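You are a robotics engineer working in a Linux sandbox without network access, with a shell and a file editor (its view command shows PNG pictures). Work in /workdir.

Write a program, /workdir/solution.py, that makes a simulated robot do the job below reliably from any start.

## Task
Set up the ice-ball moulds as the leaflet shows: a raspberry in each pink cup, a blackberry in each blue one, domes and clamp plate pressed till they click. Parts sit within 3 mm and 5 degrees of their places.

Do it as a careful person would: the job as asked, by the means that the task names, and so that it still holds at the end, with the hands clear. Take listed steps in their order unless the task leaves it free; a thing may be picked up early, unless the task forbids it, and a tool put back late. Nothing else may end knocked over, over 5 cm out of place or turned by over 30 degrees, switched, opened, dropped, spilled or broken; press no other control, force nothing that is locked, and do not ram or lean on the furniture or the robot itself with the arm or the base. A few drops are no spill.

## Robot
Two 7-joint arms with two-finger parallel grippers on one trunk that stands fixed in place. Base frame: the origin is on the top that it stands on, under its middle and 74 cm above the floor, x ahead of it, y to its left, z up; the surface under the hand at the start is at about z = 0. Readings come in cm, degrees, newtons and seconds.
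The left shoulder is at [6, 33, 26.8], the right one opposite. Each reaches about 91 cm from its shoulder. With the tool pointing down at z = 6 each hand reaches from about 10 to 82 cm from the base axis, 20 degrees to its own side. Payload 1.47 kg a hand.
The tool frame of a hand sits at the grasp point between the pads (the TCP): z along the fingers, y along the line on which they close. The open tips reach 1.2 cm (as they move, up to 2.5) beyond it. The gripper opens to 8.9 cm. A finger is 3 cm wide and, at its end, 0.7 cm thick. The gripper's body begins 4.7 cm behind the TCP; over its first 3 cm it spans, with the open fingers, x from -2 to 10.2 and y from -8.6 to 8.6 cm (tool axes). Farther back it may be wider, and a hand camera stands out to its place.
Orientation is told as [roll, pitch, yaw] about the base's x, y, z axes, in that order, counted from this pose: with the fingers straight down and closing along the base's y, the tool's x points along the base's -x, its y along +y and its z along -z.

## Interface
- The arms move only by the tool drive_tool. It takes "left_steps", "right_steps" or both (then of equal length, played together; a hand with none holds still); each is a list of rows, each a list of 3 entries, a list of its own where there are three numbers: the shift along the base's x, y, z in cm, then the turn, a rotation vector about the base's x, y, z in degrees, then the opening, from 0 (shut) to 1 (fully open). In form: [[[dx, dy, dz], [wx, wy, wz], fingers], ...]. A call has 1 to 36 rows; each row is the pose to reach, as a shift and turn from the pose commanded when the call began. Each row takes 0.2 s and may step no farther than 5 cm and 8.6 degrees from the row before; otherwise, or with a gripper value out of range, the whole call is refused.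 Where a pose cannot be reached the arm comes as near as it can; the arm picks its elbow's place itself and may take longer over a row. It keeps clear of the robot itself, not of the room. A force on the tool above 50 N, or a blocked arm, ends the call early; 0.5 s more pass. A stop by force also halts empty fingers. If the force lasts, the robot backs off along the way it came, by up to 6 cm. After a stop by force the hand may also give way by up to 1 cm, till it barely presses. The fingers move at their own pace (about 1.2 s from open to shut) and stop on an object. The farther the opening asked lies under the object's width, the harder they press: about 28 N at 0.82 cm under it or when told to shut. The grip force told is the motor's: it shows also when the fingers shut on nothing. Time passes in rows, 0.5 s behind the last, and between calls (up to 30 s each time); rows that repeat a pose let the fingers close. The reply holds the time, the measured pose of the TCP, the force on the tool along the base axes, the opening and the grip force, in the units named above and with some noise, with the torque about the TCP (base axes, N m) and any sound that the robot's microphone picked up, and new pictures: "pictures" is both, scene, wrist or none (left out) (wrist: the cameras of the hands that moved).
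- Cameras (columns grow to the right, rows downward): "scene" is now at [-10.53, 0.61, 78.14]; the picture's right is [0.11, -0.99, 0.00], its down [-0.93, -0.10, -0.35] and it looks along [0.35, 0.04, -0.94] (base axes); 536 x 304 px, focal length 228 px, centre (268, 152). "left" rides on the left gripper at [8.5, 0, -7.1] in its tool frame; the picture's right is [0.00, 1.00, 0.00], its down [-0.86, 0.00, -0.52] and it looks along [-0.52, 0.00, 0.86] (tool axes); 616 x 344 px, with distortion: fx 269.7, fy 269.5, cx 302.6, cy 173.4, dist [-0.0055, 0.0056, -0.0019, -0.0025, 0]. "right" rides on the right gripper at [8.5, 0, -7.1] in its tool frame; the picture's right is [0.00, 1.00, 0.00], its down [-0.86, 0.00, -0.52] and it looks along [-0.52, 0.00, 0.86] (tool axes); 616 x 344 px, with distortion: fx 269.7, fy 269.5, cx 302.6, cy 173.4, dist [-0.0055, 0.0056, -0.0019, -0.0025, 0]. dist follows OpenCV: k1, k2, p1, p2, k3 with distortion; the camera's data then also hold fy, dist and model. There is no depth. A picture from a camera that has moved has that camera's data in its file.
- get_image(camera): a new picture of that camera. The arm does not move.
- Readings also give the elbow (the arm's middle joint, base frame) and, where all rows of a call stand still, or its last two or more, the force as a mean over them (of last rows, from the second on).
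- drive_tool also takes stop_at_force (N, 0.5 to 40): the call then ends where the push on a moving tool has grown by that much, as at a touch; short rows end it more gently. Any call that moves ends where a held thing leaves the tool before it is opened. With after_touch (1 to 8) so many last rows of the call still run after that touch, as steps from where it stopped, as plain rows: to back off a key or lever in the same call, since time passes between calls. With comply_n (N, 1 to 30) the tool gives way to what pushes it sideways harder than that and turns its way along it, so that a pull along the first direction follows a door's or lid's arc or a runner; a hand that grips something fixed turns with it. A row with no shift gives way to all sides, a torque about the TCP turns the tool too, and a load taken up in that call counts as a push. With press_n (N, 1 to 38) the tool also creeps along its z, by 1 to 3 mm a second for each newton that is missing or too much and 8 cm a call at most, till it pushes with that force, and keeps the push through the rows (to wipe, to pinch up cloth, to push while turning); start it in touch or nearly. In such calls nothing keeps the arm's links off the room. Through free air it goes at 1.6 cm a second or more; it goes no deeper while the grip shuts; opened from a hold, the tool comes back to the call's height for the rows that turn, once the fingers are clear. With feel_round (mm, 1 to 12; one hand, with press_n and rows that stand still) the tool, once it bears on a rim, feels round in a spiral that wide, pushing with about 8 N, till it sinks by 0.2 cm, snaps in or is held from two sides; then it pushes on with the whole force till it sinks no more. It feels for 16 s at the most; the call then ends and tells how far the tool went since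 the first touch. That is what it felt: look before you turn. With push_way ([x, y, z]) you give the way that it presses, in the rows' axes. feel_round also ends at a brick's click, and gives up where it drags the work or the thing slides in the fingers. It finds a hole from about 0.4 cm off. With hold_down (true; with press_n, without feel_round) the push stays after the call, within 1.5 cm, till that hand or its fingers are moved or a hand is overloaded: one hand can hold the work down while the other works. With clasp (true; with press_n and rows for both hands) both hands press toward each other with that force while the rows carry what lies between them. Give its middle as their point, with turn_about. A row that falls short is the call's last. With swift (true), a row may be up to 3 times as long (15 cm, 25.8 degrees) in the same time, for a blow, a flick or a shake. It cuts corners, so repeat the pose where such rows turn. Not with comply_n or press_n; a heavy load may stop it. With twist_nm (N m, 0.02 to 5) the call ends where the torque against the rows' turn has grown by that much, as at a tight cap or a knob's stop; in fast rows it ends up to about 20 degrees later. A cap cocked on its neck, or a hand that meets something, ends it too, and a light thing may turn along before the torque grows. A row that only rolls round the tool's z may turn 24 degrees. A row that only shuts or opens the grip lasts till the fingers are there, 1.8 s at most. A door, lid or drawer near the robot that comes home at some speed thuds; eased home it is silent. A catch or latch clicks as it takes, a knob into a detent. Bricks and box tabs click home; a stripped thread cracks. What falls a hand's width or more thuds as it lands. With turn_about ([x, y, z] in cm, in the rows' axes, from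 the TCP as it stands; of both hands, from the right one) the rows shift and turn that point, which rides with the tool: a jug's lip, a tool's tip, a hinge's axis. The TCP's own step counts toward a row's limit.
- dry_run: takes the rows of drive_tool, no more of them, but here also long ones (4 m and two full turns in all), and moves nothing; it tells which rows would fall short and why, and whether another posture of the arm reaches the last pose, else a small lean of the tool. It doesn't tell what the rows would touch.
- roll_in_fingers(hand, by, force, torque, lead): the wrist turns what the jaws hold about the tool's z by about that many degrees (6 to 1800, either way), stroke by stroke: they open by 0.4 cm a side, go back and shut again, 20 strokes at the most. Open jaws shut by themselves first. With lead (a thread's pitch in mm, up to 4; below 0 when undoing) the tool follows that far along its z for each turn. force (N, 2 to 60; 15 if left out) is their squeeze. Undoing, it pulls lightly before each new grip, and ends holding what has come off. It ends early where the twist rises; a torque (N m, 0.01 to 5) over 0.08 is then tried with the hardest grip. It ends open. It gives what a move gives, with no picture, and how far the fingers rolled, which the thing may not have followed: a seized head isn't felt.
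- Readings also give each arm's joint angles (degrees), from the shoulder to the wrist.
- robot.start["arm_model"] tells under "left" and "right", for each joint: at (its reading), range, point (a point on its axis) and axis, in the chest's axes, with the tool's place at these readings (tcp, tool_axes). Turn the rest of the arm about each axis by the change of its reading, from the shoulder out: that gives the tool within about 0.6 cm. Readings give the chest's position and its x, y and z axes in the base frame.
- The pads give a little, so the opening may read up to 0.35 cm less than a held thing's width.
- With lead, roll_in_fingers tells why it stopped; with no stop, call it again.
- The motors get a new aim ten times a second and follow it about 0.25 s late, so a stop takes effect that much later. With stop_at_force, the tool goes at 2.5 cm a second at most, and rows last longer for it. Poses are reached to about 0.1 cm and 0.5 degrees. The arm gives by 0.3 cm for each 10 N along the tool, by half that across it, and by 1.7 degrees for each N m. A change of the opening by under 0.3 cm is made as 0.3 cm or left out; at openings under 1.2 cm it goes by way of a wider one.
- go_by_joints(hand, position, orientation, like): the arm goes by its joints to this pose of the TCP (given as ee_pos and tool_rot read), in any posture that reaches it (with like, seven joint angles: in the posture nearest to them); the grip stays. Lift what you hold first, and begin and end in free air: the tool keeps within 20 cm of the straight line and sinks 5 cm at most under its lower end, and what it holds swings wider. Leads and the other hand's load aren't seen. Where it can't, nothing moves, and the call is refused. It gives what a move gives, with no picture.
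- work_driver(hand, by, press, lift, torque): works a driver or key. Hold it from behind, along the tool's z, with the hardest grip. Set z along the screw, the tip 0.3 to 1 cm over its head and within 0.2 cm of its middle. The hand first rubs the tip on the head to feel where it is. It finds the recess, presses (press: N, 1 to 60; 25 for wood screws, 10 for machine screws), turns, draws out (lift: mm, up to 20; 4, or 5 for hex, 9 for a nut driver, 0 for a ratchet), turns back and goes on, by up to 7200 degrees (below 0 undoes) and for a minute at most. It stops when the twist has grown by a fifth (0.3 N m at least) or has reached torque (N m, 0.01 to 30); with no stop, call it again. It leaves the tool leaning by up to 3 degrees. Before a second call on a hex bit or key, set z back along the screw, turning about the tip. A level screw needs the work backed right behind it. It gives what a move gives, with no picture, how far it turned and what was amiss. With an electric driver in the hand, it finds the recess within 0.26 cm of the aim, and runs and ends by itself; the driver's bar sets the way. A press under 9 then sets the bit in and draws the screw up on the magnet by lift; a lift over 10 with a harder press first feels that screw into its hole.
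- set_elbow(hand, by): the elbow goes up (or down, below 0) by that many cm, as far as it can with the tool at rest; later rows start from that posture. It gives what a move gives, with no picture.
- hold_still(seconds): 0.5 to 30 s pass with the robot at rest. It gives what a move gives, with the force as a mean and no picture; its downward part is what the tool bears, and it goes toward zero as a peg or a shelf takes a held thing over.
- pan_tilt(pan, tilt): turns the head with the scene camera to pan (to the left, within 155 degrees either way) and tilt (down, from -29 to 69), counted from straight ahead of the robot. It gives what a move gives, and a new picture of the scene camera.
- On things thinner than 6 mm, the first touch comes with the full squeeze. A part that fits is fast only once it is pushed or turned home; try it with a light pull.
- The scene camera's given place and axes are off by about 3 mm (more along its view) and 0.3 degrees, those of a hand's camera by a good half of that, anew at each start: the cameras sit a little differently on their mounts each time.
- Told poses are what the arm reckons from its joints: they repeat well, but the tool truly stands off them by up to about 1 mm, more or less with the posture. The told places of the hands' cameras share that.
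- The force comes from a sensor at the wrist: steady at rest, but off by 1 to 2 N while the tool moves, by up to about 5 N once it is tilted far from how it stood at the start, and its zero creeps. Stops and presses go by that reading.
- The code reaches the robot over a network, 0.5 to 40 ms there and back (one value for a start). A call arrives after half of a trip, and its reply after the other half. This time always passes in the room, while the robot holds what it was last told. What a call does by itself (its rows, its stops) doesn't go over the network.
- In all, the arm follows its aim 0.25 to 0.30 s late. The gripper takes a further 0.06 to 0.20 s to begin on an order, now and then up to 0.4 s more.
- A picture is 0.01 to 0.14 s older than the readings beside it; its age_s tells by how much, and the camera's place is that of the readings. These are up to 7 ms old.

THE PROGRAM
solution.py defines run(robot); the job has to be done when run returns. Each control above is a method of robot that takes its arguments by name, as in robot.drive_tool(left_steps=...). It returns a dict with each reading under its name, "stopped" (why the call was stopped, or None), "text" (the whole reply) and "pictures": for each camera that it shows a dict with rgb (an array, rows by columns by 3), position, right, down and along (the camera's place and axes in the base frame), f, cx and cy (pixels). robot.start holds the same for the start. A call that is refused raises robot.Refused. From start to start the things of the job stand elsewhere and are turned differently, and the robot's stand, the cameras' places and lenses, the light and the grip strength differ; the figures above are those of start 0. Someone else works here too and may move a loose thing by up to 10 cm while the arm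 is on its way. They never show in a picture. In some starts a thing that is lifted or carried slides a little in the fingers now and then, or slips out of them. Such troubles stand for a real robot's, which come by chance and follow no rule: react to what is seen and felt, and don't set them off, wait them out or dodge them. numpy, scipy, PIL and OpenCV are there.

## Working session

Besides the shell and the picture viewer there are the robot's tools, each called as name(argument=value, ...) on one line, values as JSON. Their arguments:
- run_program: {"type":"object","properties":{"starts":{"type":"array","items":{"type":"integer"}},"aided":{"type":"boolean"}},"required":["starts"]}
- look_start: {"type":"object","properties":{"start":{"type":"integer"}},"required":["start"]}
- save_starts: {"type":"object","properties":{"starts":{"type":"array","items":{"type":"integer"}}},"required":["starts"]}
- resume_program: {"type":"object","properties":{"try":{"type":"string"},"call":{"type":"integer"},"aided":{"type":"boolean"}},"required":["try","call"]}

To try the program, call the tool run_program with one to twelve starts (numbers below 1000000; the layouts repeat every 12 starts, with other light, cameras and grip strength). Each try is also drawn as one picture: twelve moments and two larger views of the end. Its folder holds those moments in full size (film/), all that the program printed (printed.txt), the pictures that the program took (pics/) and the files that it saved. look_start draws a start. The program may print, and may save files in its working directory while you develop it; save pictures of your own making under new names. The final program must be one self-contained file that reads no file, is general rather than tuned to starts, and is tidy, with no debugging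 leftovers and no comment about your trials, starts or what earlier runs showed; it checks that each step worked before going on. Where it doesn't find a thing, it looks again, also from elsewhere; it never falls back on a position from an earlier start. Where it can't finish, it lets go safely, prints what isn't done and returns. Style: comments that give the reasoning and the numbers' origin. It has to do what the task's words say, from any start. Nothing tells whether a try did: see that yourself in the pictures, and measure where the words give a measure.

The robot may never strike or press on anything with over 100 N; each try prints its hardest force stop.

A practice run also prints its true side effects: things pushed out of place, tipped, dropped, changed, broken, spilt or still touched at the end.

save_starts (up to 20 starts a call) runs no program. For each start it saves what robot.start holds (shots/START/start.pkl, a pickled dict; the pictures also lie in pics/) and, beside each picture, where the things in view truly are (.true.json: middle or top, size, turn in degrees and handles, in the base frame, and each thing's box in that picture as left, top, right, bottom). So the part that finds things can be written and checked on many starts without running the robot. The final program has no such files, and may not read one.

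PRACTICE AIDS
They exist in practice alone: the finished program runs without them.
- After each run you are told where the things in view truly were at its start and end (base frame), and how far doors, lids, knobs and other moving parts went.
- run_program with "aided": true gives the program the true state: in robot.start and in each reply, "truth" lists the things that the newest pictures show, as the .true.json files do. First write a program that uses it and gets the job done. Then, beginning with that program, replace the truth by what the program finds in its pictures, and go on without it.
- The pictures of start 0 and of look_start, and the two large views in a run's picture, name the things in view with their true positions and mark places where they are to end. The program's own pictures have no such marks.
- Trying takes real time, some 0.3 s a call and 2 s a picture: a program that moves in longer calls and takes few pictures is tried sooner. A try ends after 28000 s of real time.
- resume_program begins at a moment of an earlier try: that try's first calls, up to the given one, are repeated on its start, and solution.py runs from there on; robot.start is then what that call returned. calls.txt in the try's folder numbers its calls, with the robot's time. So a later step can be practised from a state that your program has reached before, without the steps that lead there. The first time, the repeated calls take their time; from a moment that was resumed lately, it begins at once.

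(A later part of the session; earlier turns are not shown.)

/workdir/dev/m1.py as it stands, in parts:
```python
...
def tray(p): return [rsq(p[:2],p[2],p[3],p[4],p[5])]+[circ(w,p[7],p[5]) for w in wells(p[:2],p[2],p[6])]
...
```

run_program(starts=[1,2,4,6], aided=true)

```text
start 1: the program ran to its end; ended at 858 s after 459 calls; force stops 0; side effects: none; picture: runs/039_start1/film.png
truly, at the start (base frame, cm): white mould tray middle [34.5, -10.1, 3.5], turned 141.0 degrees; pink mould cup middle [20.8, 6.4, 1.8], turned 28.0 degrees; large raspberry middle [5.4, 16.9, 1.6], turned -68.0 degrees; pink mould cup middle [15.1, -25.6, 1.8], turned 107.0 degrees; large raspberry middle [7.3, 12.0, 1.6], turned -18.0 degrees; blue mould cup middle [-3.4, -18.0, 1.8], turned -45.0 degrees; blue mould cup middle [12.2, -4.8, 1.8], turned 19.0 degrees; large blackberry middle [10.3, 18.8, 1.6], turned 82.0 degrees; frosted dome middle [34.4, -33.3, 2.3], turned 81.0 degrees; frosted dome middle [44.6, -30.2, 2.3], turned -57.0 degrees; frosted dome middle [48.1, -18.4, 2.3], turned -84.0 degrees; frosted dome middle [40.4, -50.3, 2.3], turned -4.0 degrees; teal clamp plate middle [58.2, -43.8, 1.7], turned 14.0 degrees; leaflet middle [50.2, 6.0, 13.3], turned -48.0 degrees
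truly, at the end (base frame, cm): white mould tray middle [34.6, -10.0, 3.5], turned 141.0 degrees; pink mould cup middle [40.7, -9.3, 2.2], turned -26.0 degrees; large raspberry middle [28.7, -10.6, 2.2], turned -75.0 degrees; pink mould cup middle [28.6, -10.6, 2.2], turned 145.0 degrees; large raspberry middle [40.6, -9.3, 2.3], turned 88.0 degrees; blue mould cup middle [35.2, -16.1, 2.2], turned -8.0 degrees; large blackberry middle [34.0, -4.0, 2.3], turned -28.0 degrees; blue mould cup middle [34.0, -3.9, 2.2], turned 20.0 degrees; large blackberry middle [35.1, -16.1, 2.3], turned -168.0 degrees; frosted dome middle [46.3, -28.4, 1.9], turned 146.0 degrees; frosted dome middle [34.0, -3.9, 5.6], turned -6.0 degrees; frosted dome middle [40.7, -9.3, 5.6], turned -78.0 degrees; frosted dome middle [28.6, -10.6, 5.6], turned -162.0 degrees; teal clamp plate middle [58.2, -43.8, 1.7], turned 14.0 degrees
#38 DROP late blue cup [24.  -3.3 13.2]
#48 the blue cup is not between the fingers
#88 DROP station pink cup [ 28.  -10.   13.2]
#267 no hand has room to bring a blackberry to its place
#376 DROP transit dome [ 36.  -21.7  14.8]
#387 the dome lies differently
#394 what was taken for a dome does not look like one from close by
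#398 the dome lies differently
#406 the dome stands differently
#409 the dome lies differently
#416 the dome has to be stood up first
#434 the hand was stopped on its way down to the dome
#439 the dome lies differently
#442 what was taken for a dome does not look like one from close by
#446 the dome lies differently
#450 what was taken for a dome does not look like one from close by
#454 the dome is not where it was seen
#458 the dome is not where it was seen
#458 dome, clamp plate.
#459 END t=858 cpu 116

start 2: the program ran to its end; ended at 982 s after 530 calls; force stops 0; side effects: none; picture: runs/039_start2/film.png
truly, at the start (base frame, cm): white mould tray middle [23.9, 5.4, 3.5], turned -96.0 degrees; pink mould cup middle [17.5, 21.4, 1.8], turned 161.0 degrees; large raspberry middle [29.7, 45.4, 1.6], turned -68.0 degrees; pink mould cup middle [36.4, 30.9, 1.8], turned -80.0 degrees; large raspberry middle [31.6, 40.6, 1.6], turned -18.0 degrees; blue mould cup middle [20.7, 42.2, 1.8], turned -20.0 degrees; large blackberry middle [36.4, 42.5, 1.6], turned 32.0 degrees; blue mould cup middle [42.3, 17.8, 1.8], turned -123.0 degrees; large blackberry middle [34.5, 47.3, 1.6], turned 82.0 degrees; frosted dome middle [27.7, -8.9, 2.3], turned -86.0 degrees; frosted dome middle [29.6, -23.5, 2.3], turned 72.0 degrees; frosted dome middle [40.6, -20.1, 2.3], turned -94.0 degrees; frosted dome middle [38.9, -4.0, 2.3], turned -178.0 degrees; teal clamp plate middle [34.3, -39.7, 1.7], turned 116.0 degrees; leaflet middle [61.8, 14.8, 13.3], turned -102.0 degrees; square berry dish middle [33.0, 43.9, 0.5], turned -68.0 degrees
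truly, at the end (base frame, cm): white mould tray middle [24.8, 5.6, 3.5], turned -97.0 degrees; pink mould cup middle [21.0, 10.5, 2.2], turned 71.0 degrees; pink mould cup middle [28.4, 0.9, 2.2], turned 107.0 degrees; blue mould cup middle [20.1, 1.8, 2.2], turned 179.0 degrees; large blackberry middle [29.5, 9.5, 2.3], turned 12.0 degrees; blue mould cup middle [29.5, 9.4, 2.2], turned -117.0 degrees; large blackberry middle [20.1, 1.8, 2.3], turned 123.0 degrees; frosted dome middle [29.5, 9.4, 5.6], turned -77.0 degrees; frosted dome middle [20.1, 1.8, 5.6], turned 66.0 degrees; frosted dome middle [28.4, 0.9, 5.6], turned -85.0 degrees; frosted dome middle [21.0, 10.5, 5.6], turned 102.0 degrees; teal clamp plate middle [35.6, -1.9, 4.5], turned 70.0 degrees
#17 DROP tip pink cup [33.8  8.1 13.1]
#52 DROP late blue cup [37.3 13.6 12.9]
#89 DROP tip pink cup [18.8 18.4 14.4]
#98 the pink cup lies differently
#108 the pink cup has to be stood up first
#152 DROP station blue cup [19.4  2.  13.2]
#344 DROP transit dome [38.9 -4.  14.6]
#372 the dome lies differently
#379 the dome has to be stood up first
#448 DROP late clamp plate [29.1  1.4 12.8]
#459 no hand has room to bring a clamp plate to its place
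#462 what was taken for a clamp plate does not look like one from close by
#466 the clamp plate is not where it was seen
#472 the clamp plate is not between the fingers
#477 what was taken for a clamp plate does not look like one from close by
#484 what was taken for a clamp plate does not look like one from close by
#488 what was taken for a clamp plate does not look like one from close by
#505 no hand has room to bring a clamp plate to its place
#508 the clamp plate is not where it was seen
#515 no hand has room to bring a clamp plate to its place
#518 the clamp plate is not where it was seen
#525 no hand has room to bring a clamp plate to its place
#528 what was taken for a clamp plate does not look like one from close by
#528 clamp plate.
#530 END t=982 cpu 122

start 4: the program ran to its end; ended at 746 s after 415 calls; force stops 1, the hardest at 67 N; side effects: none; picture: runs/039_start4/film.png
truly, at the start (base frame, cm): white mould tray middle [29.0, 16.1, 3.5], turned 91.0 degrees; pink mould cup middle [39.6, 47.8, 1.8], turned -86.0 degrees; large raspberry middle [23.5, 53.8, 1.6], turned -86.0 degrees; pink mould cup middle [28.2, 66.0, 1.8], turned -92.0 degrees; large raspberry middle [23.9, 48.6, 1.6], turned -36.0 degrees; blue mould cup middle [11.7, 46.5, 1.8], turned 89.0 degrees; large blackberry middle [29.1, 49.0, 1.6], turned 14.0 degrees; blue mould cup middle [34.4, 31.1, 1.8], turned -92.0 degrees; large blackberry middle [28.7, 54.2, 1.6], turned 64.0 degrees; frosted dome middle [12.6, -20.8, 2.3], turned 73.0 degrees; frosted dome middle [23.8, -2.2, 2.3], turned -101.0 degrees; frosted dome middle [21.8, -17.8, 2.3], turned 46.0 degrees; frosted dome middle [41.8, -1.8, 2.3], turned 3.0 degrees; teal clamp plate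 middle [36.4, -24.1, 1.7], turned -114.0 degrees; leaflet middle [58.4, 27.7, 13.3], turned -98.0 degrees
truly, at the end (base frame, cm): white mould tray middle [29.0, 16.1, 3.5], turned 91.0 degrees; pink mould cup middle [33.5, 11.8, 2.2], turned -75.0 degrees; pink mould cup middle [24.8, 20.3, 2.2], turned 166.0 degrees; blue mould cup middle [24.9, 11.7, 2.2], turned 121.0 degrees; blue mould cup middle [33.3, 20.4, 2.2], turned 14.0 degrees; frosted dome middle [15.0, -19.6, 1.9], turned -99.0 degrees; frosted dome middle [33.5, 11.8, 5.6], turned -69.0 degrees; frosted dome middle [24.8, 20.3, 5.6], turned -148.0 degrees; frosted dome middle [33.3, 20.4, 5.6], turned 34.0 degrees; teal clamp plate middle [36.4, -24.1, 1.7], turned -114.0 degrees; walnut sleeve middle [22.1, -70.5, 2.1], turned -90.0 degrees; walnut sleeve middle [28.1, -70.5, 2.1], turned -90.0 degrees
#20 DROP late pink cup [35.4 15.3 15.4]
#127 the right hand does not get there
#240 the blackberry is not where it was seen
#344 DROP transit dome [ 16.6 -16.   15.2]
#351 the dome lies differently
#358 no hand has room to bring a dome to its place
#361 the dome lies differently
#369 no hand has room to bring a dome to its place
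#372 the dome lies differently
#379 no hand has room to bring a dome to its place
#382 the dome lies differently
#389 no hand has room to bring a dome to its place
#392 the dome lies differently
#399 no hand has room to bring a dome to its place
#402 the dome lies differently
#409 no hand has room to bring a dome to its place
#412 the dome lies differently
#412 dome, clamp plate.
#415 END t=746 cpu 90

start 6: the program ran to its end; ended at 1005 s after 536 calls; force stops 0; side effects: none; picture: runs/039_start6/film.png
truly, at the start (base frame, cm): white mould tray middle [35.3, 14.4, 3.5], turned -39.0 degrees; pink mould cup middle [24.0, 31.7, 1.8], turned 105.0 degrees; large raspberry middle [53.6, 55.0, 1.6], turned -155.0 degrees; pink mould cup middle [54.3, 32.0, 1.8], turned -63.0 degrees; large raspberry middle [48.9, 52.7, 1.6], turned -105.0 degrees; blue mould cup middle [47.4, 25.3, 1.8], turned 67.0 degrees; large blackberry middle [51.1, 48.0, 1.6], turned -55.0 degrees; blue mould cup middle [31.7, 38.6, 1.8], turned -74.0 degrees; large blackberry middle [55.8, 50.3, 1.6], turned -5.0 degrees; frosted dome middle [14.5, -4.8, 2.3], turned 53.0 degrees; frosted dome middle [12.6, 22.4, 2.3], turned 156.0 degrees; frosted dome middle [1.5, 13.8, 2.3], turned -21.0 degrees; frosted dome middle [21.6, 2.4, 2.3], turned 110.0 degrees; teal clamp plate middle [5.4, -13.7, 1.7], turned -54.0 degrees; leaflet middle [60.9, 4.8, 13.3], turned -124.0 degrees; square berry dish middle [52.4, 51.5, 0.5], turned -155.0 degrees
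truly, at the end (base frame, cm): white mould tray middle [35.3, 14.4, 3.5], turned -39.0 degrees; pink mould cup middle [34.8, 20.5, 2.2], turned -150.0 degrees; pink mould cup middle [36.1, 8.4, 2.2], turned -145.0 degrees; large raspberry middle [36.1, 8.4, 2.3], turned 84.0 degrees; blue mould cup middle [41.4, 15.2, 2.2], turned 89.0 degrees; large blackberry middle [41.5, 15.2, 2.3], turned -69.0 degrees; blue mould cup middle [29.4, 13.8, 2.2], turned 38.0 degrees; frosted dome middle [36.1, 8.4, 5.6], turned 90.0 degrees; frosted dome middle [29.4, 13.8, 5.6], turned 133.0 degrees; frosted dome middle [41.4, 15.2, 5.6], turned -75.0 degrees; frosted dome middle [34.7, 20.5, 5.6], turned 141.0 degrees; teal clamp plate middle [35.4, 14.4, 7.8], turned 52.0 degrees
#61 DROP tip pink cup [29.4 26.3 14.1]
#151 there is no room for the hand at the blackberry
#154 there is no room for the hand at the blackberry
#268 DROP transit dome [32.6  6.3 14.8]
#297 the dome lies differently
#304 the dome has to be stood up first
#322 the dome is not where it was seen
#325 the dome lies differently
#328 what was taken for a dome does not look like one from close by
#360 the dome is not where it was seen
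#363 the dome lies differently
#374 the dome has to be stood up first
#375 DROP transit dome [22.8 -6.4 13.3]
#444 DROP station clamp plate [35.4 14.5 12.5]
#454 the clamp plate is not between the fingers
#463 no hand has room to bring a clamp plate to its place
#470 no hand has room to bring a clamp plate to its place
#476 no hand has room to bring a clamp plate to its place
#483 no hand has room to bring a clamp plate to its place
#489 no hand has room to bring a clamp plate to its place
#496 no hand has room to bring a clamp plate to its place
#502 no hand has room to bring a clamp plate to its place
#509 no hand has room to bring a clamp plate to its place
#515 no hand has room to bring a clamp plate to its place
#522 no hand has room to bring a clamp plate to its place
#528 no hand has room to bring a clamp plate to its place
#535 no hand has room to bring a clamp plate to its place
#535 clamp plate.
#536 END t=1005 cpu 177
```

```bash
cd /workdir
grep -n -i -E "force|50 N|blocked" runs/039_start4/detail.txt | grep -v touch | cut -c1-220 | head; python3 dev/logs.py 039_start4 show 412 415 | cut -c1-220; echo; awk '/#407|#409 !!/,/#439 !!/' runs/039_start1/detail.txt | grep -v "fit tray" | cut -c1-170; python3 dev/logs.py 039_start1 show 413 426 | cut -c1-150
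```

```text
35:   #45 drive 8 [33.23, 12.53, 4.22] F [-1.5, 3.0, 6.7] w 5.81 stopped=stopped in row 3 (left hand): the force on the tool passed its limit at 67 N (the readings FEEL [0.04, -0.06, -0.01]
412 drive l t738.1 rows 1 d[0. 0. 0.] ask 4.40 {'pictures': 'wrist'} -> [17.29, -18.67, 14.92] F [0.0, -0.5, 0.1] w 4.37 0.0  
413 go_by l t741.5  {} -> [42.09, 3.33, 25.28] F [0.2, -0.1, 0.1] w 4.37 0.0  
414 go_by l t743.2  {} -> [46.71, 41.88, 32.69] F [0.5, -0.2, 0.1] w 4.37 0.1  
415 go_by l t745.8  {} -> [21.16, 65.38, 38.98] F [0.2, 0.1, 0.4] w 4.37 0.0  

#409 !! dome: the dome lies differently
  #409 choose right [ 40.9 -22.9   2.9] score 0.37 cost 4.1 tilt 0 [ 15. -13.  -0. 148.  -0.  45. 140.] err [-0.13 -0.08 -0.02] TILT 117
     #412 fit dome 0.41 s12 d[0.84 1.03 0.  ] err [1.35 1.99 0.4 ] TILT 117
     #412 on side 0.57 yaw -123 err [-0.04  0.01 -0.02] TILT 117
     #415 closed ask 4.65 5.44 21.9 True
#416 !! dome: the dome has to be stood up first
     #423 gentle dome False over -0.37
  #425 choose right [ 43.5 -31.3   0. ] score 1.00 cost 0.5 tilt 0 [  3. -11.  -0. 144.  -0.  48.   3.] err [ 3.62 -6.8   0.4 ] TILT 117
     #432 fit dome 0.35 s12 d[0.56 0.59 0.  ] err [-2.32 -2.21  0.4 ] TILT 117
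     #432 on side 0.51 yaw 52 err [ 0.03  0.13 -0.02] TILT 117
   #434 drive  [44.06, -30.72, 7.28] F [-0.7, 0.0, 1.0] w 4.36 stopped=stopped in row 17 (right hand): touch; the
#434 !! dome: the hand was stopped on its way down to the dome
  #436 choose right [ 44.1 -30.7   0. ] score 1.00 cost 1.2 tilt 0 [-43. -15.  46. 142.  14.  49.  -8.] err [-2.32 -2.21  0.4 ] TILT 117
     #439 fit dome 0.38 s12 d[0.53 1.03 0.  ] err [-1.69 -1.28  0.4 ] TILT 116
     #439 on side 0.59 yaw 50 err [ 0.05  0.02 -0.02] TILT 116
#439 !! dome: the dome lies differently
413 drive r t756.3 rows 1 d[ 0.1   0.1  -0.03] ask 7.50 {} -> [40.62, -23.36, 13.02] F [0.3, 0.2, 0.0] w 7.49 0.1  
414 drive r t760.7 rows 19 d[-0.02 -0.01 -9.29] ask 7.50 {'stop_at_force': 4.0} -> [40.64, -23.37, 3.7] F [-0.3, 0.3, 0.0] w 7.49 0.1  
415 drive r t762.7 rows 4 d[0. 0. 0.] ask 4.65 {} -> [40.63, -23.38, 3.7] F [-0.4, 0.2, 0.3] w 5.44 21.9  
416 drive r t764.6 rows 7 d[-0.01  0.02  9.32] ask 4.65 {} -> [40.67, -23.39, 13.06] F [-0.1, 0.1, 0.1] w 5.44 22.7  
417 go_by r t771.3  {} -> [50.9, -36.0, 15.77] F [0.2, 0.5, 0.1] w 5.44 21.8  
418 go_by r t772.3  {} -> [51.38, -36.97, 16.08] F [0.2, 0.3, 0.2] w 5.44 22.0  
419 go_by r t773.7  {} -> [47.32, -35.51, 15.28] F [0.3, 0.4, -0.1] w 5.44 21.9  
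420 go_by r t775.8  {} -> [31.9, -42.94, 12.54] F [0.1, 0.5, 0.4] w 5.44 22.2  
421 drive r t776.5 rows 1 d[-0.01  0.01 -0.03] ask 4.65 {} -> [31.92, -42.93, 12.53] F [0.3, 0.7, 0.6] w 5.44 21.6  
422 drive r t782.9 rows 29 d[ 8.91  8.94 -7.32] ask 4.65 {'stop_at_force': 4.0} -> [40.74, -33.95, 5.14] F [0.0, 0.4, 0.7] w 5.44 21.8  
423 drive r t788.9 rows 27 d[ 2.54  2.41 -1.78] ask 4.65 {'stop_at_force': 4.0} -> [43.3, -31.48, 3.39] F [0.0, 0.4, 0.2] w 5.44 21.6  
424 drive r t790.4 rows 3 d[0. 0. 0.] ask 7.50 {} -> [43.3, -31.61, 3.4] F [-0.1, 0.5, 0.4] w 7.56 0.1  
425 drive r t793.6 rows 13 d[-11.38 -11.32   9.13] ask 7.50 {} -> [31.96, -42.88, 12.49] F [-0.4, 0.1, 0.8] w 7.56 0.0  
426 drive r t796.2 rows 1 d[0. 0. 0.] ask 4.40 {} -> [31.96, -42.88, 12.48] F [0.0, 0.2, 0.5] w 4.36 0.1  
```

```bash
cd /workdir && awk '/#444 !!/,/#463 !!/' runs/039_start6/detail.txt | cut -c1-200; awk '/#387 !!/,/#406 !!/' runs/039_start1/detail.txt | grep -v "fit tray" | cut -c1-150; python3 dev/logs.py 039_start1 pics 2 0.9 394 406 412 428
```

```text
#444 !! DROP station clamp plate [35.4 14.5 12.5]
#446 !! clamp plate: dropped on purpose
     #448 seated clamp plate True shown 1.00 colour 1.00
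     #448 fit tray 0.39 s13 d[-0.04  0.11  0.  ] dyaw -0.1 err [0.01 0.12 0.05] yaw 0.4
  #448 choose left [35.4 14.4  6. ] score 0.65 cost 1.0 tilt 0 [ 32. -21.  -0. 145.  -0.  56.  89.] err [-0.05  0.01 -0.1 ] yaw 4.2
     #451 fit tray 0.45 s10 d[0.01 0.03 0.  ] dyaw 0.1 err [0.06 0.04 0.05] yaw 0.6
     #451 fit clamp plate 0.41 s14 d[0.32 0.51 0.  ] dyaw -4.5 err [0.58 0.9  1.8 ] yaw -0.2
     #454 fit clamp plate 0.33 s19 d[-0.09 -0.62  0.  ] dyaw 0.5 err [0.49 0.28 1.8 ] yaw 0.2
#454 !! clamp plate: the clamp plate is not between the fingers
     #457 fit tray 0.70 s2 d[0.99 0.41 0.  ] dyaw -0.0 err [1.05 0.45 0.05] yaw 0.6
     #460 fit tray 0.56 s7 d[-0.1  -0.06  0.  ] dyaw 0.0 err [-0.04 -0.02  0.05] yaw 0.6
     #463 fit tray 0.50 s6 d[-0.06 -0.01  0.  ] dyaw -0.0 err [-0.    0.03  0.05] yaw 0.6
  #463 survey done; missing [] [('clamp plate', 35.5, 13.4, 0.74, 0.3)]
#463 !! clamp plate: no hand has room to bring a clamp plate to its place
#387 !! dome: the dome lies differently
  #387 choose left [ 40.9 -22.9   2.9] score 0.43 cost 3.8 tilt 0 [ 59.  44.  -0.  70.   0.  67. -66.] err [-0.14 -0.1  -0.02] TILT 117
  #389 route 3
   #390 go_by  [6.84, 43.44, 53.06] F [0.0, -0.2, -0.5] w 7.56 POSTURE off 15cm like [-88. -50.  -5. 101.   7. 128.   2.] by [-41.   1.   9.  -2.   8.
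     #394 fit dome 0.24 s12 d[0.8  0.95 0.  ] 
     #394 on side 0.50 yaw -124 err [-0.06  0.03 -0.02] TILT 117
#394 !! dome: what was taken for a dome does not look like one from close by
  #395 survey done; missing [] [('clamp plate', 58.5, -43.7, 0.82, 0.5), ('dome', 41.2, -25.2, 0.71, 2.2)]
  #395 choose left [ 41.2 -25.2   0. ] score 0.71 cost 0.4 tilt 0 [59. 49. -0. 59.  0. 73. 59.] err [ 1.31 -0.75  0.4 ] TILT 117
     #398 fit dome 0.30 s11 d[-1.01  0.91  0.  ] 
     #398 on side 0.69 yaw -125 err [-0.18 -0.11 -0.02] TILT 117
#398 !! dome: the dome lies differently
  #398 choose right [ 40.9 -22.9   2.9] score 0.38 cost 4.4 tilt 0 [ 15. -13.   0. 148.   0.  45. 140.] err [-0.18 -0.11 -0.02] TILT 117
  #398 route 3
  #399 route 4
     #406 fit dome 0.46 s12 d[0.72 0.86 0.  ] err [1.22 1.84 0.4 ] TILT 117
     #406 on side 0.55 yaw -123 err [-0.05  0.02 -0.02] TILT 117
#406 !! dome: the dome stands differently
```

View /workdir/view/a.png

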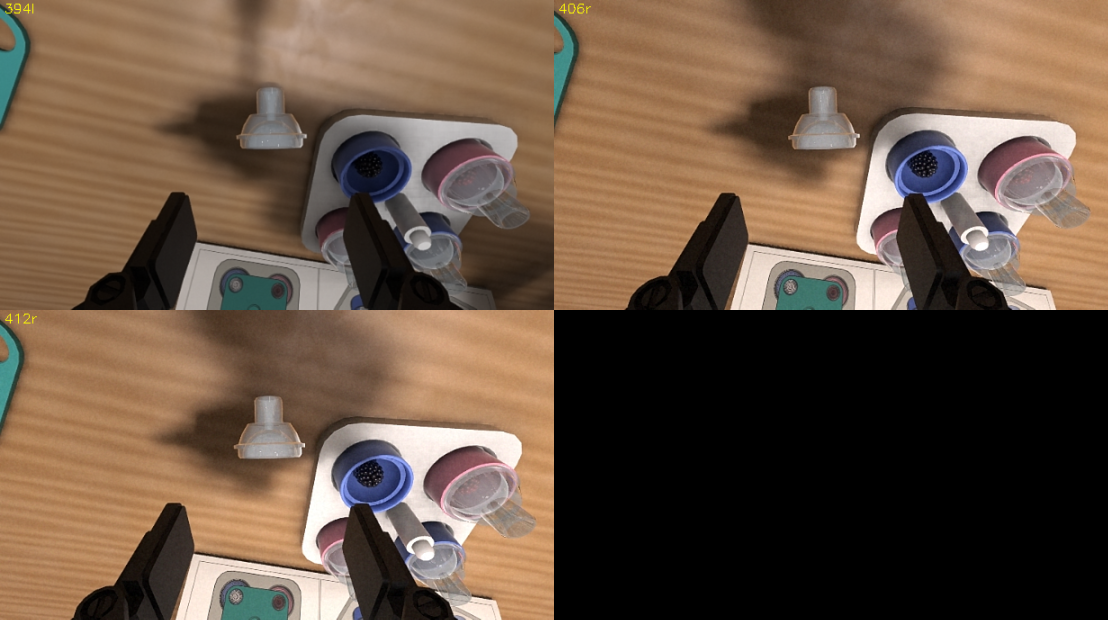

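```bash
cd /workdir; ls; ls src dev; wc -l src/*.py
```

```text
dev
pics
runs
shots
solution.py
src
start0
view
dev:
ba.py
build.py
c1.py
drop.py
dump.py
e1.py
e2.py
e3.py
e4.py
e5.py
ed.py
ends.py
f1.py
f2.py
f3.py
f4.py
f5.py
fake.py
h1.py
h2.py
inh.py
k1.py
k2.py
kin0.py
l1.py
logs.py
m1.py
m2.py
m3.py
m4.py
m5.py
m6.py
m7.py
mont.py
p1.py
p2.py
q1.py
q2.py
q3.py
q4.py
q5.py
q6.py
q7.py
q8.py
r1.py
r2.py
replay.py
s1.py
s2.py
s3.py
s4.py
s5.py
s6.py
sol_035_tail.py
src_037
t1.py
t2.py
t3.py
t4.py
t5.py
t6.py
t7.py
tail.py
v1.py
vis0.py
x_berry.py
x_head.py
x_joint.py
xlib.py

src:
a_head.py
b_parts.py
c_arm.py
d_see.py
e_body.py
f_map.py
g_scout.py
h_job.py
    90 src/a_head.py
   194 src/b_parts.py
   290 src/c_arm.py
   424 src/d_see.py
   118 src/e_body.py
   152 src/f_map.py
   215 src/g_scout.py
   535 src/h_job.py
  2018 total
```

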